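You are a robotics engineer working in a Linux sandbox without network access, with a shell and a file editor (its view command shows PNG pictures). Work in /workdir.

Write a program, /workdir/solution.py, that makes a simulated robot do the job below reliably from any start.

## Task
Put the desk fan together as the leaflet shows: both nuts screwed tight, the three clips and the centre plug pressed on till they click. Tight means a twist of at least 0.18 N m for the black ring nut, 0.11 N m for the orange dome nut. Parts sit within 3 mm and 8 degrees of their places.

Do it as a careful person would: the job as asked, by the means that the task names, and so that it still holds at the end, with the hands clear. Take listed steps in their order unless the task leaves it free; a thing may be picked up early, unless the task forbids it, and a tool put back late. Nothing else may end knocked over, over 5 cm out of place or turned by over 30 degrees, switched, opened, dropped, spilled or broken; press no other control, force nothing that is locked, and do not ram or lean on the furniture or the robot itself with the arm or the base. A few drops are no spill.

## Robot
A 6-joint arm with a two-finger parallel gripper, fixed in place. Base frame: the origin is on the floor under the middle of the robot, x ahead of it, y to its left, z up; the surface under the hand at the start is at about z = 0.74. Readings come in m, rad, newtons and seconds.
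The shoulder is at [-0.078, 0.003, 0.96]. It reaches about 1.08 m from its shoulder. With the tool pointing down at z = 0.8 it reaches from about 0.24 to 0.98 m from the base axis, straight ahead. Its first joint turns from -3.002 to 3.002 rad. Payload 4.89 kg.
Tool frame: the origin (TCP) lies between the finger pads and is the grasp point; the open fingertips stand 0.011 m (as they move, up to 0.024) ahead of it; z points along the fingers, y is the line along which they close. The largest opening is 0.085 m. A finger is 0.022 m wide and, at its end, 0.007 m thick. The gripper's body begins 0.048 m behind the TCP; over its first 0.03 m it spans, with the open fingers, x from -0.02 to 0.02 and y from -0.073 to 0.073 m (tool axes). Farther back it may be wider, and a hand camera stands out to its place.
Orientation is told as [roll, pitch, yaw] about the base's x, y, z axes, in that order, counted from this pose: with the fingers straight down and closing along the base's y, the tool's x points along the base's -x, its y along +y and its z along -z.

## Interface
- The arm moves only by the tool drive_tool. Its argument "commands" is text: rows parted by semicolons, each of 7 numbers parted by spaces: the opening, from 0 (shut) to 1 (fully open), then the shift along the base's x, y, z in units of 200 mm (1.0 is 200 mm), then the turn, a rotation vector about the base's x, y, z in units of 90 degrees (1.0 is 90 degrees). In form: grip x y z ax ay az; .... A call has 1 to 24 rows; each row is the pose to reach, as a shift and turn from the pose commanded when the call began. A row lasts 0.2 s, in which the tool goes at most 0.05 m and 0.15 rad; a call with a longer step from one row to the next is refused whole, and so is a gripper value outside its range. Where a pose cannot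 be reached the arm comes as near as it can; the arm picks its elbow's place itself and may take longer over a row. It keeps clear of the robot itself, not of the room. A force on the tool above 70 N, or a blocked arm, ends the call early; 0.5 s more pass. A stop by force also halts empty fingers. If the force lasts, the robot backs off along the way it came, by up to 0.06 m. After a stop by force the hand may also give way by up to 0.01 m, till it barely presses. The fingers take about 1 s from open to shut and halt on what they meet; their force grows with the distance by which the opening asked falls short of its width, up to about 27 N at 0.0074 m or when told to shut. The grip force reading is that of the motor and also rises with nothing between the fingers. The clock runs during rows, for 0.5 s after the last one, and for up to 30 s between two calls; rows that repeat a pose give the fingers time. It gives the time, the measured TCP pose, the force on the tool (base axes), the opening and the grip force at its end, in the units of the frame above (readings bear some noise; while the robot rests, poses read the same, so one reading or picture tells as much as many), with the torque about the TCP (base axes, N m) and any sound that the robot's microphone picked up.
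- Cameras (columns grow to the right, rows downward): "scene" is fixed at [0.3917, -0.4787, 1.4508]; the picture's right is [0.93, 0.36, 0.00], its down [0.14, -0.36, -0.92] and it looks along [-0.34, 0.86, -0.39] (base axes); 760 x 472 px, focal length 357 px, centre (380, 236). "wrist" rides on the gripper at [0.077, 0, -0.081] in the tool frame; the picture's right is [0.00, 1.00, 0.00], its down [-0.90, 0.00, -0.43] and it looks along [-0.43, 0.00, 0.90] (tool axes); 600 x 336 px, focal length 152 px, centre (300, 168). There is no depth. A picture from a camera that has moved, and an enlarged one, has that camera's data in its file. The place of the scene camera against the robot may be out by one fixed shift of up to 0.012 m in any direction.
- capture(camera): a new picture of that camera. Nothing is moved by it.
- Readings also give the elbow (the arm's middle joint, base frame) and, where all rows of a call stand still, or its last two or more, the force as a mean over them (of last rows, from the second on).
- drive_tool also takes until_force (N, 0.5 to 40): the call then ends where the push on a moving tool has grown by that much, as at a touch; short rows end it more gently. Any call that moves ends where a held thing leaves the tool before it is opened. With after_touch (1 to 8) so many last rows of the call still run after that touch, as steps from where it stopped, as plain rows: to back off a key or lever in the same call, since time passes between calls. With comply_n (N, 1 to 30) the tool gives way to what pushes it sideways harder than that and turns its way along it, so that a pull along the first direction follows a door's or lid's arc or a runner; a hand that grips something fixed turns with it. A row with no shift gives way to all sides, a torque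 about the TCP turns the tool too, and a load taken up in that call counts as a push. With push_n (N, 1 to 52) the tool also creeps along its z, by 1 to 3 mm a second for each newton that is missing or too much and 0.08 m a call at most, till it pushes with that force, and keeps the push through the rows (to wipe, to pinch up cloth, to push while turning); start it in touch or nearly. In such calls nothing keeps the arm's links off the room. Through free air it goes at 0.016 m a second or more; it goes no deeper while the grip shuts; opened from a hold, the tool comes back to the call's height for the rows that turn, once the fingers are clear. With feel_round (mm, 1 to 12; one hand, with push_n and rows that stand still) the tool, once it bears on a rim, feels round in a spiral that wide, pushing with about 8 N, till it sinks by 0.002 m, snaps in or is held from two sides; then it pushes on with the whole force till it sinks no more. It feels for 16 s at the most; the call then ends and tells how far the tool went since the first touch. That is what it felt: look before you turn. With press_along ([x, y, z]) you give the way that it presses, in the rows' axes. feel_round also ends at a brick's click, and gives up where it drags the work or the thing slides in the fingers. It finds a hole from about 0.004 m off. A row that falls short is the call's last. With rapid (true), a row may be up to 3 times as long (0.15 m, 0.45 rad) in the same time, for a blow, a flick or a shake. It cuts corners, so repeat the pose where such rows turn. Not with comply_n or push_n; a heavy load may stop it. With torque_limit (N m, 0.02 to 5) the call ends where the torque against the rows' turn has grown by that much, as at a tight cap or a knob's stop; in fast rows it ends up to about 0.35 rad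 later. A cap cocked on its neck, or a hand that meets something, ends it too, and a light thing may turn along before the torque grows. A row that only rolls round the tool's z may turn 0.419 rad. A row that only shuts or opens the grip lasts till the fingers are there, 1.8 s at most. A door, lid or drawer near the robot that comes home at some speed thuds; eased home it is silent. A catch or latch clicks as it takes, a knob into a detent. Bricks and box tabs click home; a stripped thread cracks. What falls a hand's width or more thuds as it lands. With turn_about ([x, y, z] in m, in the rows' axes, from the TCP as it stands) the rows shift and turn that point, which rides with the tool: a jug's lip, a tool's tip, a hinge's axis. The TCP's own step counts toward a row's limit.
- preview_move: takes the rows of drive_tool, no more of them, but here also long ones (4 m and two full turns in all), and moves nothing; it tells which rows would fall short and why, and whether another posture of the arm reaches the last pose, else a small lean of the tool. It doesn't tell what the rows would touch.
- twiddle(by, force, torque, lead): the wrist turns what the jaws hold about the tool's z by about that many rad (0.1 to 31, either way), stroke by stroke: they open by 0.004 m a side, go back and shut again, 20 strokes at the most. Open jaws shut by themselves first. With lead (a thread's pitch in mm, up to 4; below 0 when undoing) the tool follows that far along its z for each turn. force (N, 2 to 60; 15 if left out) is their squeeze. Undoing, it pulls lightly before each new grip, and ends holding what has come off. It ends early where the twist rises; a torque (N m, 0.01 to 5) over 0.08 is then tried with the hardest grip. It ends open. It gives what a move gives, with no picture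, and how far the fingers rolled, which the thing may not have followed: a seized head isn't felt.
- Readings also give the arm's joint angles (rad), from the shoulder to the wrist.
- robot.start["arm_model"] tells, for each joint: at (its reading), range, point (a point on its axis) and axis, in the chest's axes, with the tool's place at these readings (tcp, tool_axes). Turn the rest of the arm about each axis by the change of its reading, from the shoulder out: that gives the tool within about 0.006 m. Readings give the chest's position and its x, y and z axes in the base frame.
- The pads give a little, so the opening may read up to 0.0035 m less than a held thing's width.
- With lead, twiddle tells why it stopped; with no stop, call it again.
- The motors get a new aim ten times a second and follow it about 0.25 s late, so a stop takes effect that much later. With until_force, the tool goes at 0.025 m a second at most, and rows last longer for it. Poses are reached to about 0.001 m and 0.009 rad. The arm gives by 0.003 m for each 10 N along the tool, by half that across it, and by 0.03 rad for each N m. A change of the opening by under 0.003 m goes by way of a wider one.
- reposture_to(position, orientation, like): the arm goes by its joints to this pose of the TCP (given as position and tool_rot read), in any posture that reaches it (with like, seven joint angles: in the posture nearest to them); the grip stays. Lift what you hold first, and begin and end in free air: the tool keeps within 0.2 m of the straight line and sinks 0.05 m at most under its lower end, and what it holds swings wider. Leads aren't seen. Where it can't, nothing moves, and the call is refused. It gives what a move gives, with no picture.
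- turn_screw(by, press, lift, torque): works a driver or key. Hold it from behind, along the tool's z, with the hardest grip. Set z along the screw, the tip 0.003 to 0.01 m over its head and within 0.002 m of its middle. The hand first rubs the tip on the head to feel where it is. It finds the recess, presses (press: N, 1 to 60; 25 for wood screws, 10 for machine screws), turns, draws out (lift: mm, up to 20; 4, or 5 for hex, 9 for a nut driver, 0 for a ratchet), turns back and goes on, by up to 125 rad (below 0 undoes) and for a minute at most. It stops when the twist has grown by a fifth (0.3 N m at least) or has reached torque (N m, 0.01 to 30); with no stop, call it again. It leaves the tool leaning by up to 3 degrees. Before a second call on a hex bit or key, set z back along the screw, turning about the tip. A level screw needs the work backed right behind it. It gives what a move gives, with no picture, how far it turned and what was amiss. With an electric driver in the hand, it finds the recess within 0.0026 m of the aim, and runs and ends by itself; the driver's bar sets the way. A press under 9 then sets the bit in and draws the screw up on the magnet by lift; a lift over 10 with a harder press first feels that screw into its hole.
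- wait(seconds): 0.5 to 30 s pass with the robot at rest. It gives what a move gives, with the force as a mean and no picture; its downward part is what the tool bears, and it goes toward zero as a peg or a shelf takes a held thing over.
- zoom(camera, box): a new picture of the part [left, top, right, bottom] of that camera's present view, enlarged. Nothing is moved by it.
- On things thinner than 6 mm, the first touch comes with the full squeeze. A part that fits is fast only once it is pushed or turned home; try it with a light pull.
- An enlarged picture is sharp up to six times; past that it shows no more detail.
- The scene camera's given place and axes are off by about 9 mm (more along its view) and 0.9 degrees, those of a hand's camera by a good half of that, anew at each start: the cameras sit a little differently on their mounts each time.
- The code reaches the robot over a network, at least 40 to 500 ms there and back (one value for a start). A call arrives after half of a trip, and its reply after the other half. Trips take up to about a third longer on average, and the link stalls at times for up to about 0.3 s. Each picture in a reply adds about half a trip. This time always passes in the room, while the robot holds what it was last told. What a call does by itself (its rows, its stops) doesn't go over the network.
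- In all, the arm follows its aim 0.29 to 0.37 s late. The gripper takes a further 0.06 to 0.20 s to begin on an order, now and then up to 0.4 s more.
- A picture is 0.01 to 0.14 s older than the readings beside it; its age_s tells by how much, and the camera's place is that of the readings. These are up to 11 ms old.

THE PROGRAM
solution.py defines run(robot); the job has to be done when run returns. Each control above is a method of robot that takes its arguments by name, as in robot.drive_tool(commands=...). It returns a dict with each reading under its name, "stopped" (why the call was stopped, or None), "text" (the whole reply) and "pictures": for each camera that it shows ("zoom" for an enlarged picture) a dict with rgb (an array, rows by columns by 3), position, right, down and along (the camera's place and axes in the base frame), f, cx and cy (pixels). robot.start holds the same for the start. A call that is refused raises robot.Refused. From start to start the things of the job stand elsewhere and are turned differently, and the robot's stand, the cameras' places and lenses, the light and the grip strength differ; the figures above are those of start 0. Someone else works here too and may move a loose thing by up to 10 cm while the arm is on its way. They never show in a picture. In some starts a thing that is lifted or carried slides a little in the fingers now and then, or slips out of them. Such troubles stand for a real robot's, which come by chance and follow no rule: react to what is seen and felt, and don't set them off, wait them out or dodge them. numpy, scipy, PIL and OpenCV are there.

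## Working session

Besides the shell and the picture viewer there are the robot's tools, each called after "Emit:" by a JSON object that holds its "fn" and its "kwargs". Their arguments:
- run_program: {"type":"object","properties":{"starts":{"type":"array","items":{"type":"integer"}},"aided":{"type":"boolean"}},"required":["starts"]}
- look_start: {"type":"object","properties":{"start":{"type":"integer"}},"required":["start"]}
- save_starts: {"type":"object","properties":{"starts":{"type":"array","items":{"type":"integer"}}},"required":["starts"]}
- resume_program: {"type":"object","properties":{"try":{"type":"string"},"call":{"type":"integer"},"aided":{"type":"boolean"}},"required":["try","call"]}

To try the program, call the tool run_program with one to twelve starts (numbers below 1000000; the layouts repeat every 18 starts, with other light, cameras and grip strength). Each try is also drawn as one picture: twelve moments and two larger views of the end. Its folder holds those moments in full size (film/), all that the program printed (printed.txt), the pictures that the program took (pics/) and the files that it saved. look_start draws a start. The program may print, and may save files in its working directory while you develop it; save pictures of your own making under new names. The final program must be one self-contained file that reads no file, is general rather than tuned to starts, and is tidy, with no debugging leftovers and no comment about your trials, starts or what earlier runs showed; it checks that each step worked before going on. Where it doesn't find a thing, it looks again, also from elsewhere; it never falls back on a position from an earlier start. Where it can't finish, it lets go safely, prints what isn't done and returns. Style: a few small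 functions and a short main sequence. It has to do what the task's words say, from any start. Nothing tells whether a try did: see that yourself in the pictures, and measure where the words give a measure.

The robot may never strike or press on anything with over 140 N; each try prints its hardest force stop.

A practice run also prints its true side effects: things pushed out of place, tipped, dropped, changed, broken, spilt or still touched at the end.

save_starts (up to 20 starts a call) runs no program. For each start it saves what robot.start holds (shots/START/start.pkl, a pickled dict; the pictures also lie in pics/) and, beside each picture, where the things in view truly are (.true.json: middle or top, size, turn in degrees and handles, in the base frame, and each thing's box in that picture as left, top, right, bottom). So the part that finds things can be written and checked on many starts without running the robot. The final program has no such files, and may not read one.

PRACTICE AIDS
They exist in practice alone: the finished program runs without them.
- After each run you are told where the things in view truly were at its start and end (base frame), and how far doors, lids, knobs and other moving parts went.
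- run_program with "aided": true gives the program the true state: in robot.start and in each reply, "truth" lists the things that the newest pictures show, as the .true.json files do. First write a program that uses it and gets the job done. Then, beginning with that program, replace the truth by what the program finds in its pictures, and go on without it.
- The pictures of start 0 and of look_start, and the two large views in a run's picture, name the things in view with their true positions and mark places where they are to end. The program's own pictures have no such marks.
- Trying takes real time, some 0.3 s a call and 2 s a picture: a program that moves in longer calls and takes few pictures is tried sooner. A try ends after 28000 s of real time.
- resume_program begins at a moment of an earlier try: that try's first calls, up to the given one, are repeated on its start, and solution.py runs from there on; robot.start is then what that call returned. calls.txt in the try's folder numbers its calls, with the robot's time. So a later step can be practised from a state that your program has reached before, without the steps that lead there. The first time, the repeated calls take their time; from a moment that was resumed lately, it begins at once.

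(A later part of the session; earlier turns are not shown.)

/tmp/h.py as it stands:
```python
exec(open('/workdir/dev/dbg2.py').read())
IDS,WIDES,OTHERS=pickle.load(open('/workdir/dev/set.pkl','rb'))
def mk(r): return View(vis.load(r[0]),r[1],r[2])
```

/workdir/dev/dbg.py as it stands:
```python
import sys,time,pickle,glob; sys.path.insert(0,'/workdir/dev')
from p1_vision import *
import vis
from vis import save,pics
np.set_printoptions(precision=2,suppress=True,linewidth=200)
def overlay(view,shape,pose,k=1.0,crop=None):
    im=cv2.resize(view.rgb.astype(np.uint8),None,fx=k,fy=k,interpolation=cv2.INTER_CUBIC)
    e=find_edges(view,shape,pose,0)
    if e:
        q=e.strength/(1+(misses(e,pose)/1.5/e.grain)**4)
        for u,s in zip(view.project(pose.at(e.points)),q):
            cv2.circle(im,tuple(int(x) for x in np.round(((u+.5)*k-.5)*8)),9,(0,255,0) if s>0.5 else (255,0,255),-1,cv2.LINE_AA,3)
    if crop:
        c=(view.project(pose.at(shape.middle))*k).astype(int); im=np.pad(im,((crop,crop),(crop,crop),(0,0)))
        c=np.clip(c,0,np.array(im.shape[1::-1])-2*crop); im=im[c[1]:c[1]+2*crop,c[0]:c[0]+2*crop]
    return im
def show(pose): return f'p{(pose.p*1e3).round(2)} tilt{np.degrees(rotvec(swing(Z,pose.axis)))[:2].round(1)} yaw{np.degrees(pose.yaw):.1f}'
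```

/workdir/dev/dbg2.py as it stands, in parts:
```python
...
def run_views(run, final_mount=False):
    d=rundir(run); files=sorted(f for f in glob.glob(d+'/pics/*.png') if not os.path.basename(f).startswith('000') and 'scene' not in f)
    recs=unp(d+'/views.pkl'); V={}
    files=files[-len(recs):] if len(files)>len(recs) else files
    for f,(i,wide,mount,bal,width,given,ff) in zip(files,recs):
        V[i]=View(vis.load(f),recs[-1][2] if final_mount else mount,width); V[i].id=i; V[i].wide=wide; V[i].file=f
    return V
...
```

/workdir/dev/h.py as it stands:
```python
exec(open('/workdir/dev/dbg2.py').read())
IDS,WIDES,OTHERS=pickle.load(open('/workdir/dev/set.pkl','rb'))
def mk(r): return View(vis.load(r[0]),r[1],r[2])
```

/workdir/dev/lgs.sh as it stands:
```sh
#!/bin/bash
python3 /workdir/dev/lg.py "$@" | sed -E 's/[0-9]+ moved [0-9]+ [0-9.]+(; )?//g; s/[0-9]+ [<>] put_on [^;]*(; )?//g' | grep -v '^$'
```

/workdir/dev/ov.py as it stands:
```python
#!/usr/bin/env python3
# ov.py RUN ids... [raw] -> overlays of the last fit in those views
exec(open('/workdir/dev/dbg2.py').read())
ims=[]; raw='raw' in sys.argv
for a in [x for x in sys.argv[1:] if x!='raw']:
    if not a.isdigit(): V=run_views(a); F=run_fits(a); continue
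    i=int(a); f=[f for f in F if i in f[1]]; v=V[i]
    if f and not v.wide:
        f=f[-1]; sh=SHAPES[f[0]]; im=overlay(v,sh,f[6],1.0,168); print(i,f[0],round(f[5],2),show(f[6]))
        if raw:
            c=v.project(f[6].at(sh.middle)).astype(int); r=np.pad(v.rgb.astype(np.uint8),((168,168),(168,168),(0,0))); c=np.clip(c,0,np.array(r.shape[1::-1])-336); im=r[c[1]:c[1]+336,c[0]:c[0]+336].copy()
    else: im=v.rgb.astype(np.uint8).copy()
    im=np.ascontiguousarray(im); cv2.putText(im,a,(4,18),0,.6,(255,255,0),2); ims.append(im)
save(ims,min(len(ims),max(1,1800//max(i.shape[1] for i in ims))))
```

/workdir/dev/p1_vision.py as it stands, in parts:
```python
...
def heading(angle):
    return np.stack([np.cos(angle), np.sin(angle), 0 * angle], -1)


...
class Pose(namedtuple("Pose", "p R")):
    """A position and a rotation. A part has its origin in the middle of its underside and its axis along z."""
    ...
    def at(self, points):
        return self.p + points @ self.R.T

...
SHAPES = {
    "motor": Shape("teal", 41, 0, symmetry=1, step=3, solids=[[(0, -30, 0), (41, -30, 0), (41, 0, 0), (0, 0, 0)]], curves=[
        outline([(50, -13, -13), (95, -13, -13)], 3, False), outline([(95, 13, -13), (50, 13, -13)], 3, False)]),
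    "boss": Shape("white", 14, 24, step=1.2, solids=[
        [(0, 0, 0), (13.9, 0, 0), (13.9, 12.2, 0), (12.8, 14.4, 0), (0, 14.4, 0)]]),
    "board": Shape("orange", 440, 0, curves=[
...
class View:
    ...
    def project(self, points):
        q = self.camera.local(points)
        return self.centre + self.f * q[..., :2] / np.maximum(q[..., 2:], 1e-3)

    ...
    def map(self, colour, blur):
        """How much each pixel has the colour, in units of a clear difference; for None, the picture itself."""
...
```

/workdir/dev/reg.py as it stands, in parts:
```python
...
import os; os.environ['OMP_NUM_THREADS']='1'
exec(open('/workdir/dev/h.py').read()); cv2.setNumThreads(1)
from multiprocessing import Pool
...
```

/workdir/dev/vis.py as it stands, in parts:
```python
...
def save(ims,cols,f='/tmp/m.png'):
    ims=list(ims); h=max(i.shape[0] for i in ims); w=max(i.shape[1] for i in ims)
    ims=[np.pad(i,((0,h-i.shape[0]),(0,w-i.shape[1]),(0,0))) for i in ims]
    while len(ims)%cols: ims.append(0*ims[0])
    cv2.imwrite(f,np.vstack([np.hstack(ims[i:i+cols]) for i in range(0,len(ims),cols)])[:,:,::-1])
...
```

View /tmp/m.png

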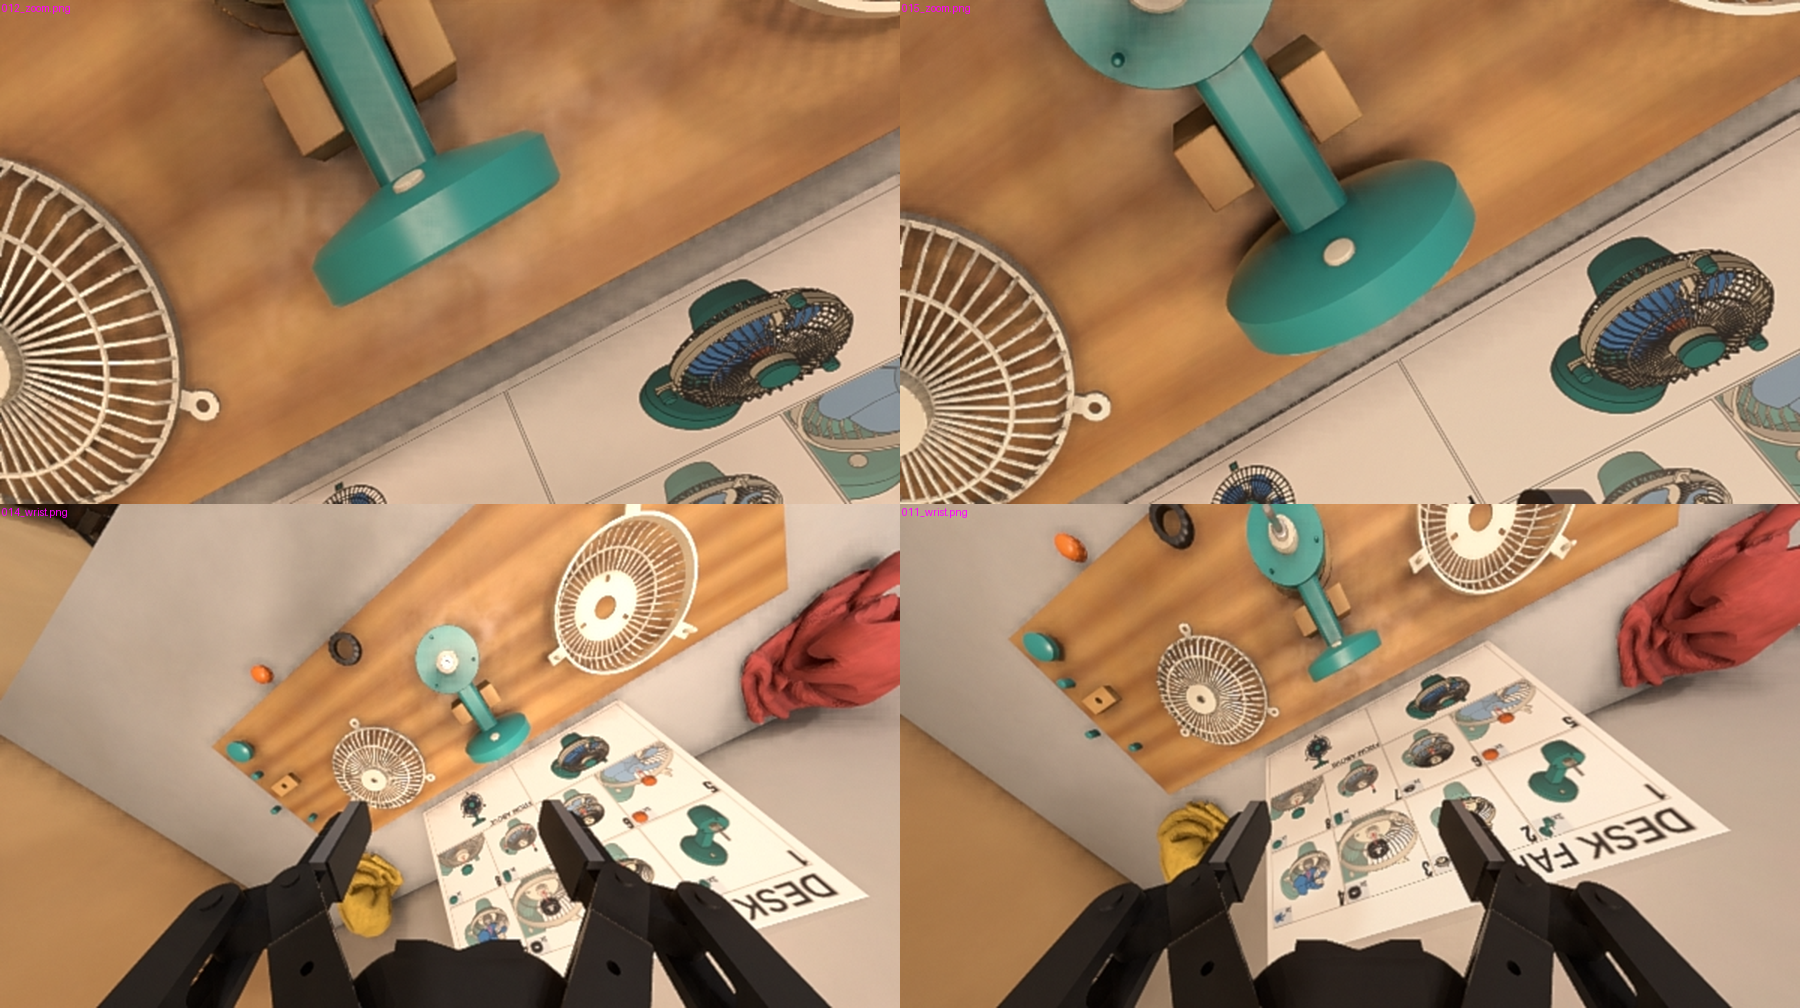

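```bash
cd /workdir; cat > /tmp/a.py <<'E'
exec(open('/workdir/dev/dbg2.py').read())
V=run_views('021_start14')
np.set_printoptions(precision=2,suppress=True,linewidth=200)
for i in (4,5,7):
    v=V[i]; P=np.array([.58,-.2,.814])+.028*heading(np.arange(8)*.785)
    u=v.project(P).round().astype(int).clip(0,[599,335]); print(v.rgb[u[:,1],u[:,0]].astype(int).tolist(), v.map('teal',.6)[u[:,1],u[:,0]])
E
python3 /tmp/a.py; for r in runs/01[78]_* runs/021_*; do echo $(basename $r) $(sed -n '/> find_fan/,/< find_fan/p' $r/log.txt | grep "fit motor" | awk '{print $1":"$5}'); done
```

```text
[[216, 240, 214], [242, 252, 227], [105, 191, 171], [101, 194, 175], [107, 193, 174], [110, 198, 179], [106, 190, 172], [93, 179, 160]] [0.41 0.2  2.33 2.33 2.33 2.33 2.33 2.33]
[[94, 150, 133], [98, 163, 146], [100, 166, 149], [79, 157, 141], [176, 159, 140], [76, 155, 139], [88, 159, 142], [86, 148, 132]] [2.09 2.33 2.33 2.33 0.01 2.33 2.33 2.33]
[[138, 167, 147], [185, 204, 182], [202, 223, 199], [187, 220, 197], [168, 200, 181], [166, 205, 184], [163, 197, 177], [109, 150, 132]] [0.38 0.   0.   0.33 0.51 0.61 0.51 1.2 ]
017_start36 5:0.24 5:0.92
017_start40 6:0.17 6:0.90
017_start44 5:0.18 5:0.81
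017_start47 6:0.85
017_start50 4:0.17 4:0.87
017_start52 6:0.18 6:0.86
018_start55 5:0.20 5:0.88
018_start56 4:0.22 4:0.90
018_start57 5:0.22 5:0.89
018_start58 6:0.75
018_start60 5:0.25 5:0.93
018_start62 6:0.26 6:0.97
018_start63 6:0.22 6:0.86
018_start64 6:0.79
018_start66 5:0.26 5:0.02 5:0.93
018_start68 4:0.21 4:0.91
018_start69 6:0.83
018_start71 6:0.17 6:0.85
021_start0 6:0.19 6:0.88
021_start11 6:0.17 6:0.83
021_start12 6:0.19 6:0.83
021_start13 4:0.21 4:0.85
021_start14 7:0.08 14:0.29 16:0.24 19:0.01 28:0.01 32:0.09
021_start16 5:0.23 5:0.88
021_start17 7:0.20 10:0.72
021_start2 4:0.21 4:0.87
021_start3 4:0.19 4:0.87
021_start5 6:0.19 6:0.88
021_start7 6:0.23 6:0.86
021_start9 5:0.17 9:0.68
```

```bash
cd /workdir; python3 dev/an2.py 021; for s in 0 3; do dev/lgs.sh 021_start$s | tail -n 12 | cut -c1-900; done
```

```text
021_start0 L0 t200 Stopped: a place is out of the arm's reach. Not done: back g 
  152 DROP back guard at [ 63 168 27.] insert! seen_o @194 z790 t179 194 FAILED back guard a place is out of the arm's reach
021_start11 L11 t1018 Stopped: time. Not done: front guard, clip, clip, clip, plug 
  179 DROP ring nut at [-84 -97 70.] insert! seen_o @229 z751 t0 OK(198) 
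  619 DROP front guard at [ 24 -72 82.] insert! seen_o survey @706 z796 t179 pick! @741 z797 t178 pick! @790 z796 t179 pick! @829 z795 t179 pick! @863 z795 t179 pick! @905 z796 t179 pick! @943 z795 t179 pick! @982 z795 t179 pick! 1016 FAILED front guard time
021_start12 L12 t1086 Stopped: the front guard was not found. Not done: front guar 
  428 DROP dome nut at [113 -19 69.] insert! seen_o @476 z768 t178 set_do @532 z765 t89 set_do @577 z751 t0 OK(295) 
  762 DROP front guard at [ 43 -100 83.] insert! seen_o survey seen_o survey survey seen_o survey 1084 FAILED front guard the front guard was not found
021_start13 L13 t1117 The fan is put together. 
  113 DROP ring nut at [-20 50 78.] insert! seen_o @129 z817 t0 OK(165) 
  355 DROP dome nut at [-21 8 69.] insert! seen_o @390 z722 t111 pick! @422 z750 t110 pick! survey seen_o survey survey seen_o survey 722 FAILED dome nut the dome nut was not found 
  754 DROP front guard at [ 9 -24 83.] insert! seen_o @769 z860 t6 OK(51) 
  925 DROP clip at [ -26 -179 21.] insert! survey @1006 z752 t0 OK(115) 
  1067 DROP plug at [ 4 -53 102.] insert! seen_o @1082 z884 t5 OK(49)
021_start14 L14 t34 Stopped: the fan's body was not found. Not done: back guard, 
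021_start16 L16 t1008 Stopped: the front guard was not found. Not done: front guar 
  272 DROP rotor at [-0 58 75.] insert! seen_o @289 z860 t10 OK(52) 
  355 DROP dome nut at [ -9 -55 73.] insert! seen_o survey seen_o survey survey seen_o survey 661 FAILED dome nut the dome nut was not found 
  700 DROP front guard at [ 28 -72 83.] insert! seen_o survey seen_o survey survey seen_o survey 1001 FAILED front guard the front guard was not found
021_start17 L17 t1605 The fan is put together. 
  202 DROP ring nut at [-0 29 74.] insert! seen_o @222 z817 t0 seen_o @286 z819 t6 insert! set_do @408 z754 t0 screw! seen_o 702 FAILED ring nut time 
  991 DROP front guard at [ 73 -172 -3.] insert! seen_o @1043 z751 t0 OK(99) 
  1429 DROP plug at [-23 -45 103.] insert! seen_o @1494 z761 t179 set_do @1552 z741 t32 OK(173)
021_start2 L2 t764 Stopped: the front guard was not found. Not done: front guar 
  479 DROP front guard at [ 33 -66 82.] insert! seen_o survey seen_o survey survey seen_o survey 756 FAILED front guard the front guard was not found
021_start3 L3 t180 Stopped: a place is out of the arm's reach. Not done: back g 
  106 DROP back guard at [ 47 121 74.] insert! seen_o @173 z790 t179 173 FAILED back guard a place is out of the arm's reach
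021_start5 L5 t1327 The fan is put together. 
  339 DROP rotor at [-60 119 75.] insert! seen_o survey @389 z752 t0 OK(87) 
  457 DROP dome nut at [-14 -56 74.] insert! seen_o survey seen_o survey survey seen_o survey 827 FAILED dome nut the dome nut was not found 
  975 real drop insert! seen_o @1011 z740 t0 insert! set_do @1054 z768 t179 set_do @1107 z758 t86 set_do @1145 z752 t0 OK(211)
021_start7 L7 t1617 The fan is put together. 
  107 DROP back guard at [ 47 120 75.] insert! seen_o survey @206 z751 t0 OK(129) 
  336 DROP ring nut at [-27 108 74.] insert! seen_o survey @403 z751 t0 OK(210) 
  815 DROP clip at [-115 -65 101.] insert! seen_o @861 z751 t0 OK(83) 
  925 DROP clip at [ 54 -135 51.] insert! seen_o survey @993 z752 t0 OK(101) 
  1057 DROP clip at [ 65 -130 -6.] insert! survey @1102 z751 t0 OK(82) 
  1165 DROP plug at [-60 -37 101.] insert! seen_o survey seen_o survey @1311 z733 t0 confirm! seen_o @1373 z891 t0 confirm! seen_o @1407 z891 t0 confirm! seen_o @1441 z892 t0 confirm! seen_o @1475 z891 t0 confirm! seen_o @1508 z891 t0 confirm! seen_o 1561 FAILED plug time
021_start9 L9 t1206 Stopped: the front guard was not found. Not done: front guar 
  451 DROP dome nut at [118 -59 75.] insert! seen_o survey seen_o survey survey seen_o survey 830 FAILED dome nut time 
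  870 DROP front guard at [ 13 -51 84.] insert! seen_o survey seen_o survey survey seen_o survey 1198 FAILED front guard the front guard was not found
0 > find_fan; 6 < find_fan p[251.5 583.4 815.5] tilt[-0 0] yaw90.7; 6 > calibrate p[251.5 583.4 815.5] tilt[-0 0] yaw90.7; 31 < calibrate p[250.3 584.7 813.9] tilt[0 0] yaw89.6; 48 > clear_around_fan; 57 < plan p[167.2 482.8 779 ] lean[-0 0] yaw60 0.0555 skew -0; 70 < grip T w 0.0421 [0.1 -0 27.2] skew 0.2; 73 > set_down; 79 ! z779.6 FORCE; 82 < set_down T; 91 < plan p[348.7 643.8 780.2] lean[-0 0] yaw-0 0.0263 skew 0; 111 < grip T w 0.0143 [-7.1 -0.1 28.5] skew -0.2; 114 > set_down; 121 ! z768.6 FORCE; 124 < set_down T; 124 > mount back guard; 134 < plan p[111.4 634.2 802.7] lean[0 0] yaw65 0.015 skew -0; 149 < grip T w 0.0027 [0.8 82.5 50 ] skew -0.1; 152 DROP back guard at [63 168 27]; 156 < grip False w 0.0 [0.8 82.5 50 ] skew -0.1; 156 < insert False; 156 > seen_on_fan back guard; 194 FAILED back guard a place is out of the arm's reach; 200 mount [1.4 -1.6 1.8 -3.5 -2.8 10.8]
0 > find_fan; 4 < find_fan p[626.2 268.8 813.1] tilt[0 0] yaw44.9; 4 > calibrate p[626.2 268.8 813.1] tilt[0 0] yaw44.9; 28 < calibrate p[625.4 272.5 814.1] tilt[0 0] yaw44.6; 44 > clear_around_fan; 52 < plan p[706.2 182 780.4] lean[-0 0] yaw-0 0.0263 skew 0; 66 < grip T w 0.0145 [-2.6 -0.3 27.3] skew 0.1; 69 > set_down; 75 ! z779.6 FORCE; 78 < set_down T; 78 > mount back guard; 87 < plan p[562.1 405.7 803 ] lean[-0 0] yaw20 0.015 skew 0; 102 < grip T w 0.003 [-1 82.3 50.6] skew 0.2; 106 DROP back guard at [47 121 74]; 111 < grip False w 0.0 [-1 82.3 50.6] skew 0.2; 111 < insert False; 111 > seen_on_fan back guard; 173 FAILED back guard a place is out of the arm's reach; 180 mount [-0.2 -1.3 -1.1 -5.4 9.9 5.6]
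```

```bash
cd /workdir; for s in 0 3 11; do grep -E "fit (back|front) guard \[[0-9]+, [0-9]+\]" runs/021_start$s/log.txt | awk '{print $1,$5,$6,$7,$8,$9,$10,$11,$12,$13,$14}' | tail -n 11 | uniq -f1 | cut -c1-100; done; ls runs/021_start0 runs/021_start0/film
```

```text
167 [32, 33] 0.14 p[ 87.6 769.2 853.1] tilt[ 90.3 155.
180 [34, 35] 0.18 p[250.2 583.3 816. ] tilt[-1.9 3.2] yaw10.7
180 [34, 35] 0.16 p[250.3 583.3 817. ] tilt[-3.6 3.9] yaw10.4
180 [34, 35] 0.21 p[249.7 583.5 815.2] tilt[-3.2 0.8] yaw30.6 [21.
180 [34, 35] 0.19 p[251.7 582.8 816.9] tilt[-0. -0.] yaw32.9 [18.9
180 [34, 35] 0.21 p[249.6 583.4 814.8] tilt[-3.2 0.6] yaw30.6 [21.6
194 [37, 38] 0.46 p[465.9 646. 790.8] tilt[120.9 132.8] yaw-25.4 [46.1
194 [37, 38] 0.47 p[465.8 646. 790.8] tilt[133. 120.7] yaw-36.3 [47.5
194 [37, 38] 0.45 p[465.8 646.1 790.6] tilt[131.4 122.3] yaw-35.0 [45.4
194 [37, 38] 0.44 p[466. 645.7 791.9] tilt[-42.4 174.9] yaw-153.4 [44.1
194 [37, 38] 0.47 p[465.9 646. 790.7] tilt[139.1 113.6] yaw-42.5 [46.7
145 [31, 32] 0.22 p[624.5 271.4 810.7] tilt[ 2. -0.9] yaw103.8
161 [35, 36] 0.18 p[788. 194. 784.6] tilt[-110.3 128.4] yaw-123.2 [28.1
161 [35, 36] 0.21 p[785.1 191.6 788.7] tilt[-99.7 130.5] yaw-133.3 [28.8
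161 [35, 36] 0.21 p[784. 191.4 789.1] tilt[-97.6 131.2] yaw-43.5 [31.2
161 [35, 36] 0.19 p[787.2 194.3 792.1] tilt[-145.4 -106.1] yaw6.4 [18.9
161 [35, 36] 0.21 p[783.9 191.5 789.4] tilt[-96.2 132.4] yaw-44.7 [30.5
173 [39, 40] 0.45 p[808.8 209. 790.9] tilt[ 85.3 -158. ]
173 [39, 40] 0.46 p[808.7 209. 790.9] tilt[ 125.5 -128.5] yaw-141.8
173 [39, 40] 0.45 p[808.7 209. 790.8] tilt[ 105.4 -145.4] yaw-158.7
173 [39, 40] 0.43 p[808.5 209. 792.1] tilt[ 39.2 -175.6] yaw154.9
173 [39, 40] 0.44 p[808.6 209. 790.8] tilt[ 145.7 -105.3] yaw-122.3
905 [135, 136] 0.56 p[563.9 557.1 796. ] tilt[-111.6 -140.9] yaw92.3
943 [139, 140] 0.49 p[564. 557.3 797.6] tilt[ 37.6 -174.4] yaw-166.7
943 [139, 140] 0.49 p[564. 557.4 797.5] tilt[ 44.2 -172.8] yaw-162.3
943 [139, 140] 0.49 p[564. 557.3 797.6] tilt[ 36.9 -174.5] yaw-167.1
943 [139, 140] 0.49 p[563.9 557.1 795.8] tilt[ -50. -172.9] yaw136.3
943 [139, 140] 0.52 p[563.9 557.1 795.9] tilt[ -74.3 -163.8] yaw119.7
982 [143, 144] 0.50 p[564. 557.5 797.8] tilt[ 44.4 -172.8] yaw-162.0
982 [143, 144] 0.51 p[564. 557.5 797.9] tilt[ 41. -173.5] yaw-164.2
982 [143, 144] 0.50 p[564. 557.5 797.9] tilt[ 46.7 -172.1] yaw-160.4
982 [143, 144] 0.50 p[563.9 557.3 795.8] tilt[ 72.8 164.6] yaw121.5
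982 [143, 144] 0.51 p[564. 557.3 795.9] tilt[178.3 24.1] yaw4.6 [50.6
runs/021_start0:
calls.txt
film
film.png
fits.pkl
log.txt
pics
printed.txt
solution.py
views.pkl

runs/021_start0/film:
00_0s.png
01_14s.png
02_29s.png
03_43s.png
04_65s.png
05_76s.png
06_104s.png
07_119s.png
08_143s.png
09_162s.png
10_189s.png
11_200s.png
```

```bash
cd /workdir; for s in 2 9 12 16 11; do awk '/DROP front/{f=1} f&&/fit front guard \[[0-9]+, [0-9]+\]/{print FILENAME, $1,$5,$6,$7,$8,$9,$10; n++} n>=1{exit}' runs/021_start$s/log.txt; done; for s in 0 3; do awk '/DROP back/{f=1} f&&/fit back guard \[[0-9]+, [0-9]+\]/{print FILENAME, $1,$5,$6,$7,$8,$9,$10; n++} n>=1{exit}' runs/021_start$s/log.txt; done
```

```text
runs/021_start2/log.txt 494 [81, 82] 0.34 p[401.2 532.6 852.2]
runs/021_start9/log.txt 887 [157, 158] 0.34 p[450.9 536.5 852.5]
runs/021_start12/log.txt 779 [108, 109] 0.36 p[449. 533. 851.]
runs/021_start16/log.txt 716 [143, 144] 0.33 p[350.8 583.8 847.8]
runs/021_start11/log.txt 636 [93, 94] 0.37 p[300.7 535.7 850.9]
runs/021_start0/log.txt 167 [32, 33] 0.13 p[ 86.4 758.
runs/021_start3/log.txt 120 [27, 28] 0.15 p[751.6 222.3 852.9]
```

```bash
cd /workdir; python3 dev/ov.py 021_start2 80 021_start9 156 021_start12 107 021_start16 142 021_start11 92 021_start0 31 021_start3 26 021_start5 74 021_start16 73 >/dev/null
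```

```text
(no output)
```

View /tmp/m.png

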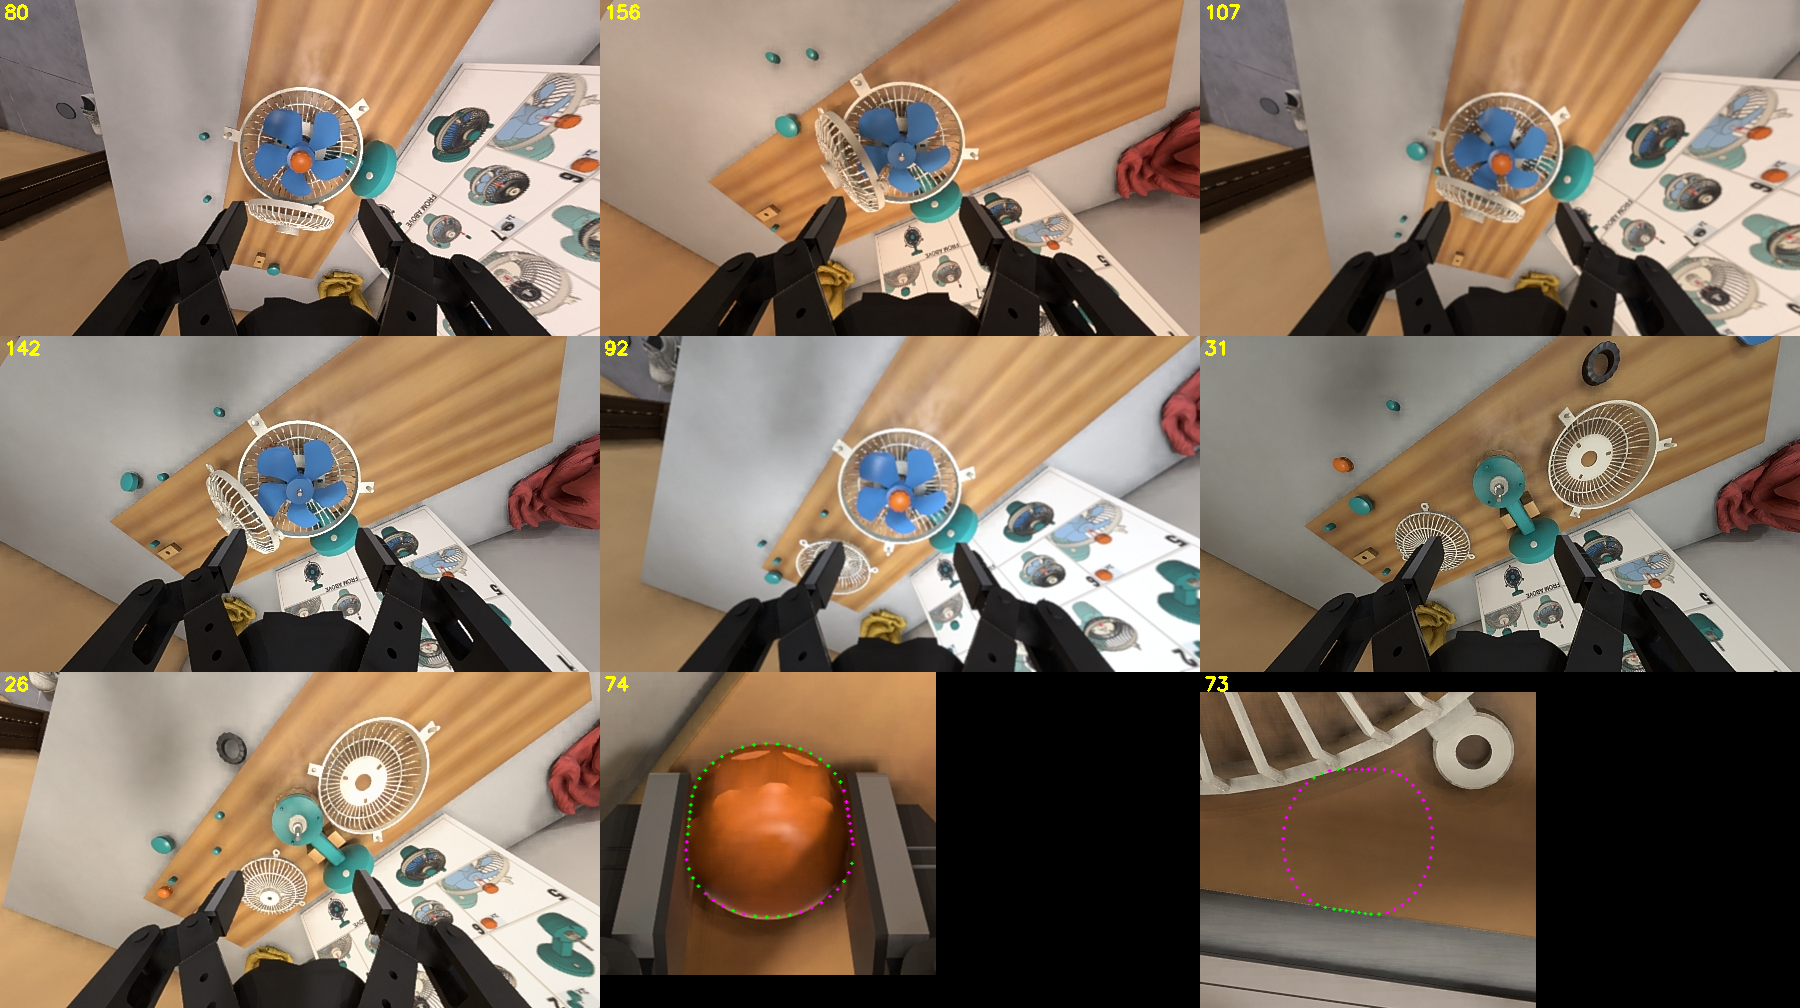

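```bash
cd /workdir; dev/lgs.sh 021_start17 200 520 f | cut -c1-4200; echo; dev/lgs.sh 021_start7 1160 1410 f | cut -c1-2500
```

```text
202 DROP ring nut at [-0 29 74]
210 < grip False w 0.0 [0.2 -0 27.1] skew 0.2
210 < insert False
210 > seen_on_fan ring nut
222 ring nut [37, 38] 0.45 p[312.6 515.8 817 ] tilt[-1.7 2 ] yaw2.0
222 < plan p[322.3 521.5 844.5] lean[-24 42] yaw30 0.0505 skew 48
259 ring nut [37, 38, 39] 0.42 p[312.4 515.9 818.3] tilt[-1.1 2.1] yaw-1.1
268 ring nut [40] 0.40 p[313 515.3 818.6] tilt[0 0] yaw-1.3
268 < grip T w 0.0447 [-10.2 -0.3 24.9] skew 48.6
273 ! p[366 545.7 892.9] lean[-24 42] yaw30 w 0.0 LEFT
273 > seen_on_fan ring nut
286 ring nut [42, 43] 0.54 p[310.1 528.4 819.7] tilt[1.1 6.1] yaw-11.4
286 < plan p[314.4 528.1 847.5] lean[4 -10] yaw9 0.0505 skew -16
323 ring nut [42, 43, 44] 0.45 p[310.3 528.4 819.6] tilt[0.5 4.7] yaw-15.3
329 ring nut [45] 0.45 p[309.9 528.7 819.3] tilt[-0.1 -0.3] yaw-15.0
329 < grip T w 0.0459 [9.4 -0.5 27.4] skew -9.8
337 ring nut [46] 0.48 p[352 535.9 884.8] tilt[0.8 -0 ] yaw19.4
337 < grip T w 0.0459 [9.4 -0.5 27.4] skew -9.7
346 ! p[354.1 537.3 847 ] lean[8 -5] yaw44 w 0.0459 FORCE
346 ring nut [47] 0.39 p[350.5 535.2 818.2] tilt[0.7 0.5] yaw19.6
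346 < grip T w 0.0459 [8.1 -0.5 28.1] skew -7.4
352 ring nut [48] 0.47 p[350 535.3 835.6] tilt[-0.5 0.4] yaw19.1
352 < grip T w 0.0459 [8.1 -0.4 28 ] skew -7.5
362 ring nut [49] 0.47 p[351.7 534.7 817.9] tilt[-0.4 -0.5] yaw20.1
362 < grip T w 0.0459 [8 -0.5 28 ] skew -7.3
367 ring nut [50] 0.49 p[351.4 535.9 836.9] tilt[0 0] yaw19.5
367 < grip T w 0.0459 [8 -0.5 28 ] skew -7.1
376 ring nut [51] 0.49 p[351.4 535.8 818 ] tilt[0.3 -0.1] yaw19.5
376 < grip T w 0.0459 [7.9 -0.5 28 ] skew -6.8
382 < insert False
382 > set_down
390 ! p[206.5 680.3 782.5] lean[-3 -6] yaw-23 w 0.0459 FORCE
394 < set_down T
398 back guard [52] 0.78 p[350.5 535.2 813.6] tilt[0 0.1] yaw151.8
408 ring nut [54, 55] 0.57 p[202.5 682.3 754 ] tilt[-1.7 2.4] yaw-14.1
408 < plan p[202.8 682.5 781 ] lean[0 0] yaw70 0.0555 skew -0
416 ring nut [54, 55, 56] 0.54 p[202.6 682.2 754 ] tilt[-1.6 1.7] yaw-15.5
422 ring nut [57] 0.54 p[202.7 682.1 753.8] tilt[0 0] yaw-15.6
422 < grip T w 0.0456 [1.5 -0.1 26 ] skew -0.1
431 ring nut [58] 0.49 p[351.6 533.9 884.8] tilt[0 0] yaw-38.3
431 < grip T w 0.0456 [1.6 -0.1 26 ] skew -0.2
444 ! p[351.7 536.1 844.9] lean[0 0] yaw47 w 0.0456 FORCE
444 ring nut [59] 0.48 p[351 535.2 818.9] tilt[0 0] yaw-38.8
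444 < grip T w 0.0456 [1.6 -0.1 26 ] skew -0.2
449 ring nut [60] 0.51 p[351.2 534.9 836 ] tilt[0 0] yaw-38.3
449 < grip T w 0.0456 [1.6 -0.1 26 ] skew -0.2
456 ! p[351.9 536.1 845.3] lean[0 -0] yaw47 w 0.0456 FORCE
456 ring nut [61] 0.48 p[351.3 535 818.9] tilt[0 0] yaw-38.3
456 < grip T w 0.0456 [1.6 -0.1 26 ] skew -0.2
459 ! p[351.6 536.3 847.2] lean[-0 -0] yaw47 w 0.0456 FORCE
465 > screw ring nut
466 ring nut [62] 0.58 p[351.1 535.6 818.9] tilt[0.4 -0.8] yaw-0.0
480 ring nut [63] 0.52 p[351.5 536 818.5] tilt[-1 -0.2] yaw-0.0
493 ring nut [64] 0.53 p[351.5 536.5 818.4] tilt[-0.8 -0.1] yaw-0.0
507 ring nut [65] 0.58 p[351.8 536.7 818.9] tilt[-0.2 0.1] yaw0.0

1162 plug [206] 0.72 p[449 374.7 739.5] tilt[-0.2 -0.6] yaw-0.9
1162 < grip T w 0.0383 [-0.4 -0 33.9] skew 0.7
1165 DROP plug at [-60 -37 101]
1169 ! p[376.4 496.7 948.2] lean[0 0] yaw48 w 0.0521 heard: thud
1171 < grip False w 0.0001 [-0.4 -0 33.9] skew 0.7
1171 < insert False
1171 > seen_on_fan plug
1180 plug [208, 209] 0.18 p[352.9 609.3 892.5] tilt[16.1 -93.2] yaw9.5
1190 plug [210, 211] 0.14 p[296.9 607.8 911.7] tilt[-2.2 86 ] yaw-0.5
1201 plug [212, 213] 0.04 p[351.5 551.5 898.9] tilt[15.2 -30.1] yaw1.1
1216 plug [215, 216] 0.00 p[473 605.1 781.4] tilt[-0.6 150.9] yaw0.4
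1242 > seen_on_fan plug
1252 plug [225, 226] 0.12 p[345.4 599.3 884.3] tilt[-140.4 -3.9] yaw1.0
1261 plug [227, 228] 0.00 p[369.4 609.9 894.8] tilt[54.8 72 ] yaw0.3
1270 plug [229, 230] 0.01 p[333.4 541.7 889.2] tilt[0.5 -1.4] yaw3.4
1311 plug [238, 239] 0.78 p[517.3 202.5 733.7] tilt[0.5 0.1] yaw-29.3
1311 < plan p[517.3 202.4 767.1] lean[-0 0] yaw10 0.051000000000000004 skew -0
1319 plug [238, 239, 240] 0.80 p[517.4 202.3 733.9] tilt[0.3 0 ] yaw-27.5
1324 plug [241] 0.85 p[517.2 202.9 734 ] tilt[0.5 -0.2] yaw-27.5
1324 < grip T w 0.0383 [1.1 0.2 34.7] skew 0.2
1333 plug [242] 0.85 p[351.7 537.8 910.6] tilt[-0.5 -0.7] yaw9.4
1333 < grip T w 0.0383 [1.1 0.1 34.7] skew 0.0
1338 ! p[351.8 537.9 926.6] lean[-0 0] yaw47 w 0.0383 FORCE
1338 plug [243] 0.86 p[350.9 537.3 892.1] tilt[0.1 0.9] yaw9.9
1338 < grip T w 0.0383 [1.1 0.1 34.7] skew -0.0
1342 ! p[353.2 538.4 926.5] lean[1 0] yaw47 w 0.0383 FORCE
1345 > press plug p[351.6 537.3 888.2] tilt[0 0] yaw89.7
1353 ! p[352.3 537.4 943.8] lean[0 0] yaw49 w 0.0 FORCE
1356 plug [244] 0.90 p[352.6 538.6 891.7] tilt[0.2 -0.1] yaw89.7
1360 plug [244, 245] 0.89 p[353 538.7 891.2] tilt[0.2 -0.5] yaw89.7
1364 plug [245, 246] 0.91 p[352.9 538.8 891.4] tilt[0.2 -0.3] yaw89.7
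1364 < confirm False
1364 > seen_on_fan plug
1373 plug [248, 249] 0.85 p[352.7 538.5 891.9] tilt[0 -0.1] yaw-4.8
1373 > press plug p[351.6 537.3 888.2] tilt[0 0] yaw89.7
1387 ! p[352.2 537.4 943.8] lean[0 0] yaw49 w 0.0001 FORCE
1390 plug [250] 0.89 p[352.6 538.8 891.6] tilt[0.1 -0.1] yaw89.7
1394 plug [250, 251] 0.88 p[352.7 538.9 891.4] tilt[0.1 -0.3] yaw89.7
1398 plug [251, 252] 0.90 p[352.8 538.8 891.3] tilt[0 -0.4] yaw89.7
1398 < confirm False
1398 > seen_on_fan plug
1407 plug [254, 255] 0.82 p[352.8 538.8 891.7] tilt[0 -0.3] yaw-12.5
1407 > press plug p[351.6 537.3 888.2] tilt[0 0] yaw89.7
```

```bash
cd /workdir; for r in runs/01[78]_* runs/021_*; do echo $(basename $r) $(sed -n '/> mount plug/,$p' $r/log.txt | grep -E "^ *[0-9]+ +(!|> press)" | sed -E 's/ +/ /g; s/lean.*w [0-9.]+//; s/p\[[-0-9. ]+ ([0-9.]+ ?)\]/\1/; s/^ ?[0-9]+ ! //; s/tilt.*//' | cut -c1-40 | tail -n 5 | tr '\n' ';'); done | cut -c1-220; tail -n 25 runs/021_start7/log.txt | cut -c1-150
```

```text
017_start36
017_start40 772.8 : the force on the tool changed by;929.7 : the force on the tool changed by;923.9 heard: snap;
017_start44
017_start47 927.3 : the force on the tool changed by;921.6 heard: snap;
017_start50
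017_start52 772.5 : the force on the tool changed by;934.1 : the force on the tool changed by;929.3 : the force on the tool changed by;924.4 heard: snap;
018_start55 929.3 : the force on the tool changed by;926.3 : the force on the tool changed by;921.9 heard: snap;
018_start56 926.8 : the force on the tool changed by;921.2 heard: snap;
018_start57
018_start58 772.9 : the force on the tool changed by;772.8 : the force on the tool changed by;925.1 : the force on the tool changed by; 754 > press plug 888. ;933.6 heard: snap;
018_start60 927. : the force on the tool changed by;921.1 heard: snap;
018_start62
018_start63
018_start64 926.5 : the force on the tool changed by;920.9 heard: snap;
018_start66
018_start68 928.7 : the force on the tool changed by;923.4 heard: snap;
018_start69 926.9 : the force on the tool changed by;921.4 heard: snap;
018_start71 927. : the force on the tool changed by;921.3 heard: snap;
021_start0
021_start11
021_start12
021_start13 926. : the force on the tool changed by;920.8 heard: snap;
021_start14
021_start16
021_start17 951.7 heard: thud;763.7 : the force on the tool changed by;927.9 : the force on the tool changed by;922.3 heard: snap;
021_start2
021_start3
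021_start5 926.8 : the force on the tool changed by;921. heard: snap;
021_start7 1561 > press clip 858.5 ; 1574 > press clip 858.5 ; 1588 > press clip 858.5 ; 1605 > press plug 888.2 ;943.9 : the force on the tool changed by;
021_start9
 1533     > check_grip
 1533      fit plug [277] 0.86 p[351.  537.6 891.8] tilt[0. 0.] yaw-30.2  0.2s
 1533      fit plug [277] 0.84 p[351.1 537.8 891.6] tilt[0. 0.] yaw-30.2  0.0s
 1533     < check_grip True w 0.0387 [ 0.3  0.3 36.4] skew 0.2
 1537     ! p[351.3 537.9 927.5] lean[0. 0.] yaw52 w 0.0387 stopped in row 11: the force on the tool changed by as much as was asked; the commanded po
 1537    < insert True
 1537    > let_go
 1539   < put_on True
 1539   > press plug p[351.6 537.3 888.2] tilt[0. 0.] yaw89.7
 1547    ! p[351.7 537.5 943.9] lean[ 0. -0.] yaw49 w 0.0 stopped in row 21: the force on the tool changed by as much as was asked; the commanded pose
 1548   > confirm plug
 1551    fit plug [278] 0.90 p[351.7 538.6 891.8] tilt[ 0.1 -0.2] yaw89.7  0.1s
 1555    fit plug [278, 279] 0.89 p[351.6 538.6 891.9] tilt[ 0.1 -0. ] yaw89.7 [88.9 90.1] 0.1s
 1559    fit plug [279, 280] 0.91 p[351.5 538.5 891.8] tilt[0. 0.] yaw89.7 [93.5 90.6] 0.1s
 1559   < confirm False
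 1559   > put_on plug True
 1559    > locate plug True
 1559     > seen_on_fan plug
 1561  FAILED plug time
 1561  > press clip p[352.5 440.5 858.5] tilt[0. 0.] yaw90.5
 1574  > press clip p[435.  586.2 858.5] tilt[0. 0.] yaw90.7
 1588  > press clip p[267.  583.3 858.5] tilt[0. 0.] yaw90.8
 1605  > press plug p[351.6 537.3 888.2] tilt[0. 0.] yaw89.7
 1614   ! p[352.1 537.5 943.9] lean[ 0. -0.] yaw49 w 0.0 stopped in row 20: the force on the tool changed by as much as was asked; the commanded pose 
 1617  mount [-2.   2.3  8.1 -2.3 -3.3  3.8]
```

```bash
cd /workdir; python3 dev/ov.py 021_start7 243 244 245 246 249 021_start17 54 55 62 63 021_start13 24 raw | cut -c1-100
```

```text
243 plug 0.86 p[350.93 537.31 892.06] tilt[0.1 0.9] yaw9.9
244 plug 0.89 p[352.95 538.75 891.2 ] tilt[ 0.2 -0.5] yaw89.7
245 plug 0.91 p[352.86 538.82 891.39] tilt[ 0.2 -0.3] yaw89.7
246 plug 0.91 p[352.86 538.82 891.39] tilt[ 0.2 -0.3] yaw89.7
249 plug 0.85 p[352.7  538.54 891.87] tilt[ 0.  -0.1] yaw-4.8
54 ring nut 0.54 p[202.62 682.2  753.95] tilt[-1.6  1.7] yaw-15.5
55 ring nut 0.54 p[202.62 682.2  753.95] tilt[-1.6  1.7] yaw-15.5
62 ring nut 0.58 p[351.06 535.59 818.91] tilt[ 0.4 -0.8] yaw-0.0
63 ring nut 0.52 p[351.49 536.   818.5 ] tilt[-1.  -0.2] yaw-0.0
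24 back guard 0.82 p[349.9  535.09 813.74] tilt[ 0.1 -0.1] yaw149.1
```

View /tmp/m.png

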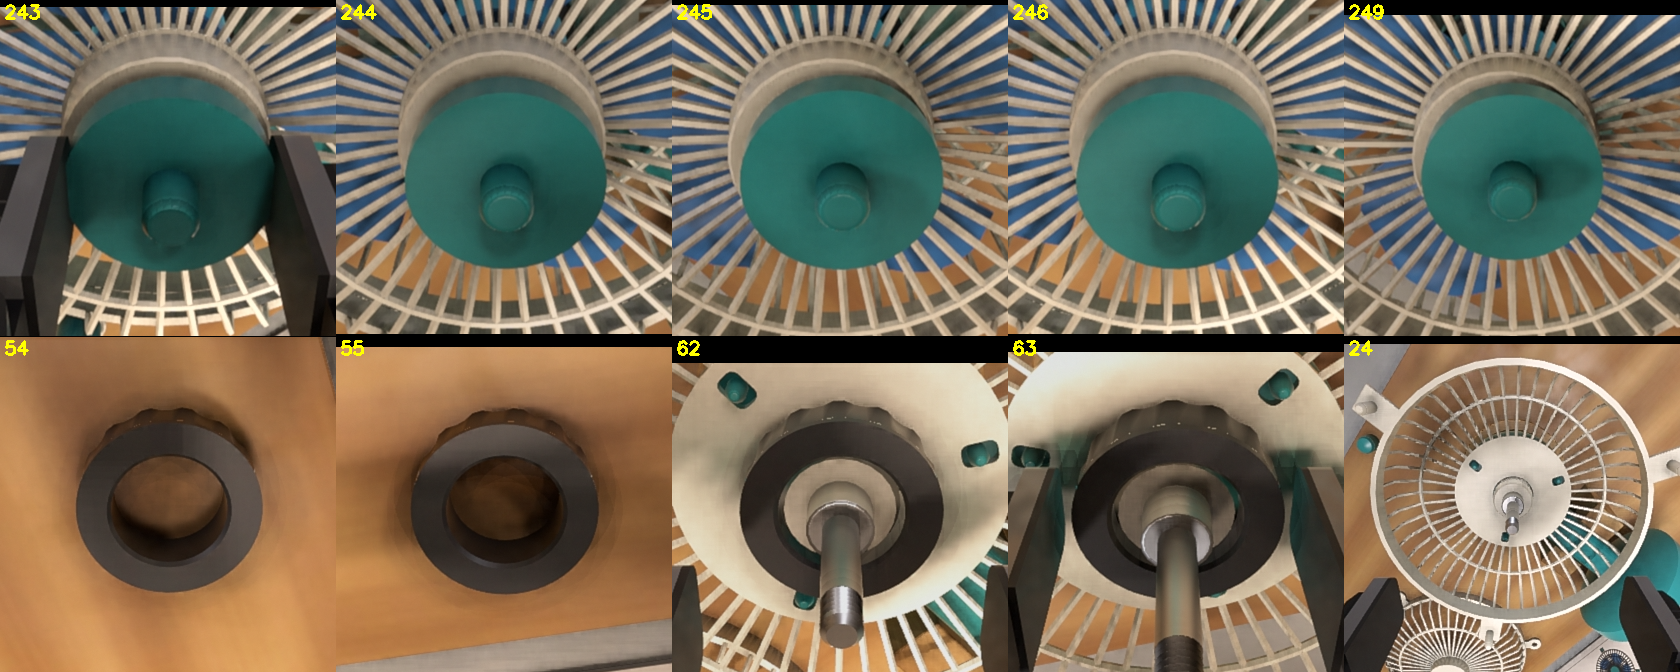

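```bash
cd /workdir; python3 dev/mkset.py 017 018 021; cat > /tmp/a.py <<'E'
exec(open('/workdir/dev/h.py').read())
ims=[]
S=[x for x in IDS if x[1]=='ring nut' and x[5]>.42]
for k,x in enumerate(S):
    p=Pose(*x[6]); print(k,x[0][1:3]+x[0][9:],x[2],round(x[5],2),int(p.p[2]*1e3),end=' | ')
    if k%2==0 or x[0]=='021_start17':
        v=mk(x[3][0]); c=v.project(p.at(SHAPES['ring nut'].middle)).astype(int); r=np.pad(v.rgb.astype(np.uint8),((110,110),(110,110),(0,0)))
        im=np.ascontiguousarray(r[c[1]:c[1]+220,c[0]:c[0]+220]); cv2.putText(im,str(k),(4,18),0,.6,(255,255,0),2); ims.append(im)
save(ims[:32],8)
E
python3 /tmp/a.py
```

```text
521 29 1999
0 1736 [16, 17] 0.66 750 | 1 1736 [36, 37] 0.56 749 | 2 1740 [25, 26] 0.6 741 | 3 1744 [30, 31] 0.65 751 | 4 1747 [15, 16] 0.61 752 | 5 1747 [30, 31] 0.62 751 | 6 1750 [25, 26] 0.49 751 | 7 1752 [25, 26] 0.61 751 | 8 1855 [32, 33] 0.63 740 | 9 1856 [32, 33] 0.63 739 | 10 1857 [28, 29] 0.54 739 | 11 1858 [25, 26] 0.61 739 | 12 1860 [17, 18] 0.56 747 | 13 1860 [32, 33] 0.7 739 | 14 1860 [36, 37] 0.65 739 | 15 1862 [26, 27] 0.66 751 | 16 1863 [42, 43] 0.54 750 | 17 1864 [43, 44] 0.59 739 | 18 1866 [18, 19] 0.7 752 | 19 1866 [33, 34] 0.7 740 | 20 1868 [26, 27] 0.63 751 | 21 1869 [16, 17] 0.64 751 | 22 1869 [54, 55] 0.64 739 | 23 1871 [35, 36] 0.62 751 | 24 210 [17, 18] 0.73 751 | 25 2111 [17, 18] 0.62 751 | 26 2111 [32, 33] 0.65 739 | 27 2111 [45, 46] 0.52 751 | 28 2112 [17, 18] 0.65 751 | 29 2112 [31, 32] 0.6 740 | 30 2113 [26, 27] 0.66 747 | 31 2113 [31, 32] 0.6 817 | 32 2116 [27, 28] 0.61 751 | 33 2117 [32, 33] 0.64 751 | 34 2117 [37, 38] 0.45 816 | 35 2117 [42, 43] 0.54 819 | 36 2117 [54, 55] 0.57 754 | 37 212 [31, 32] 0.7 740 | 38 215 [31, 32] 0.58 751 | 39 217 [55, 56] 0.63 739 | 40 217 [60, 61] 0.66 751 | 41 217 [80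, 81] 0.71 751 | 42 219 [37, 38] 0.64 751 | 
```

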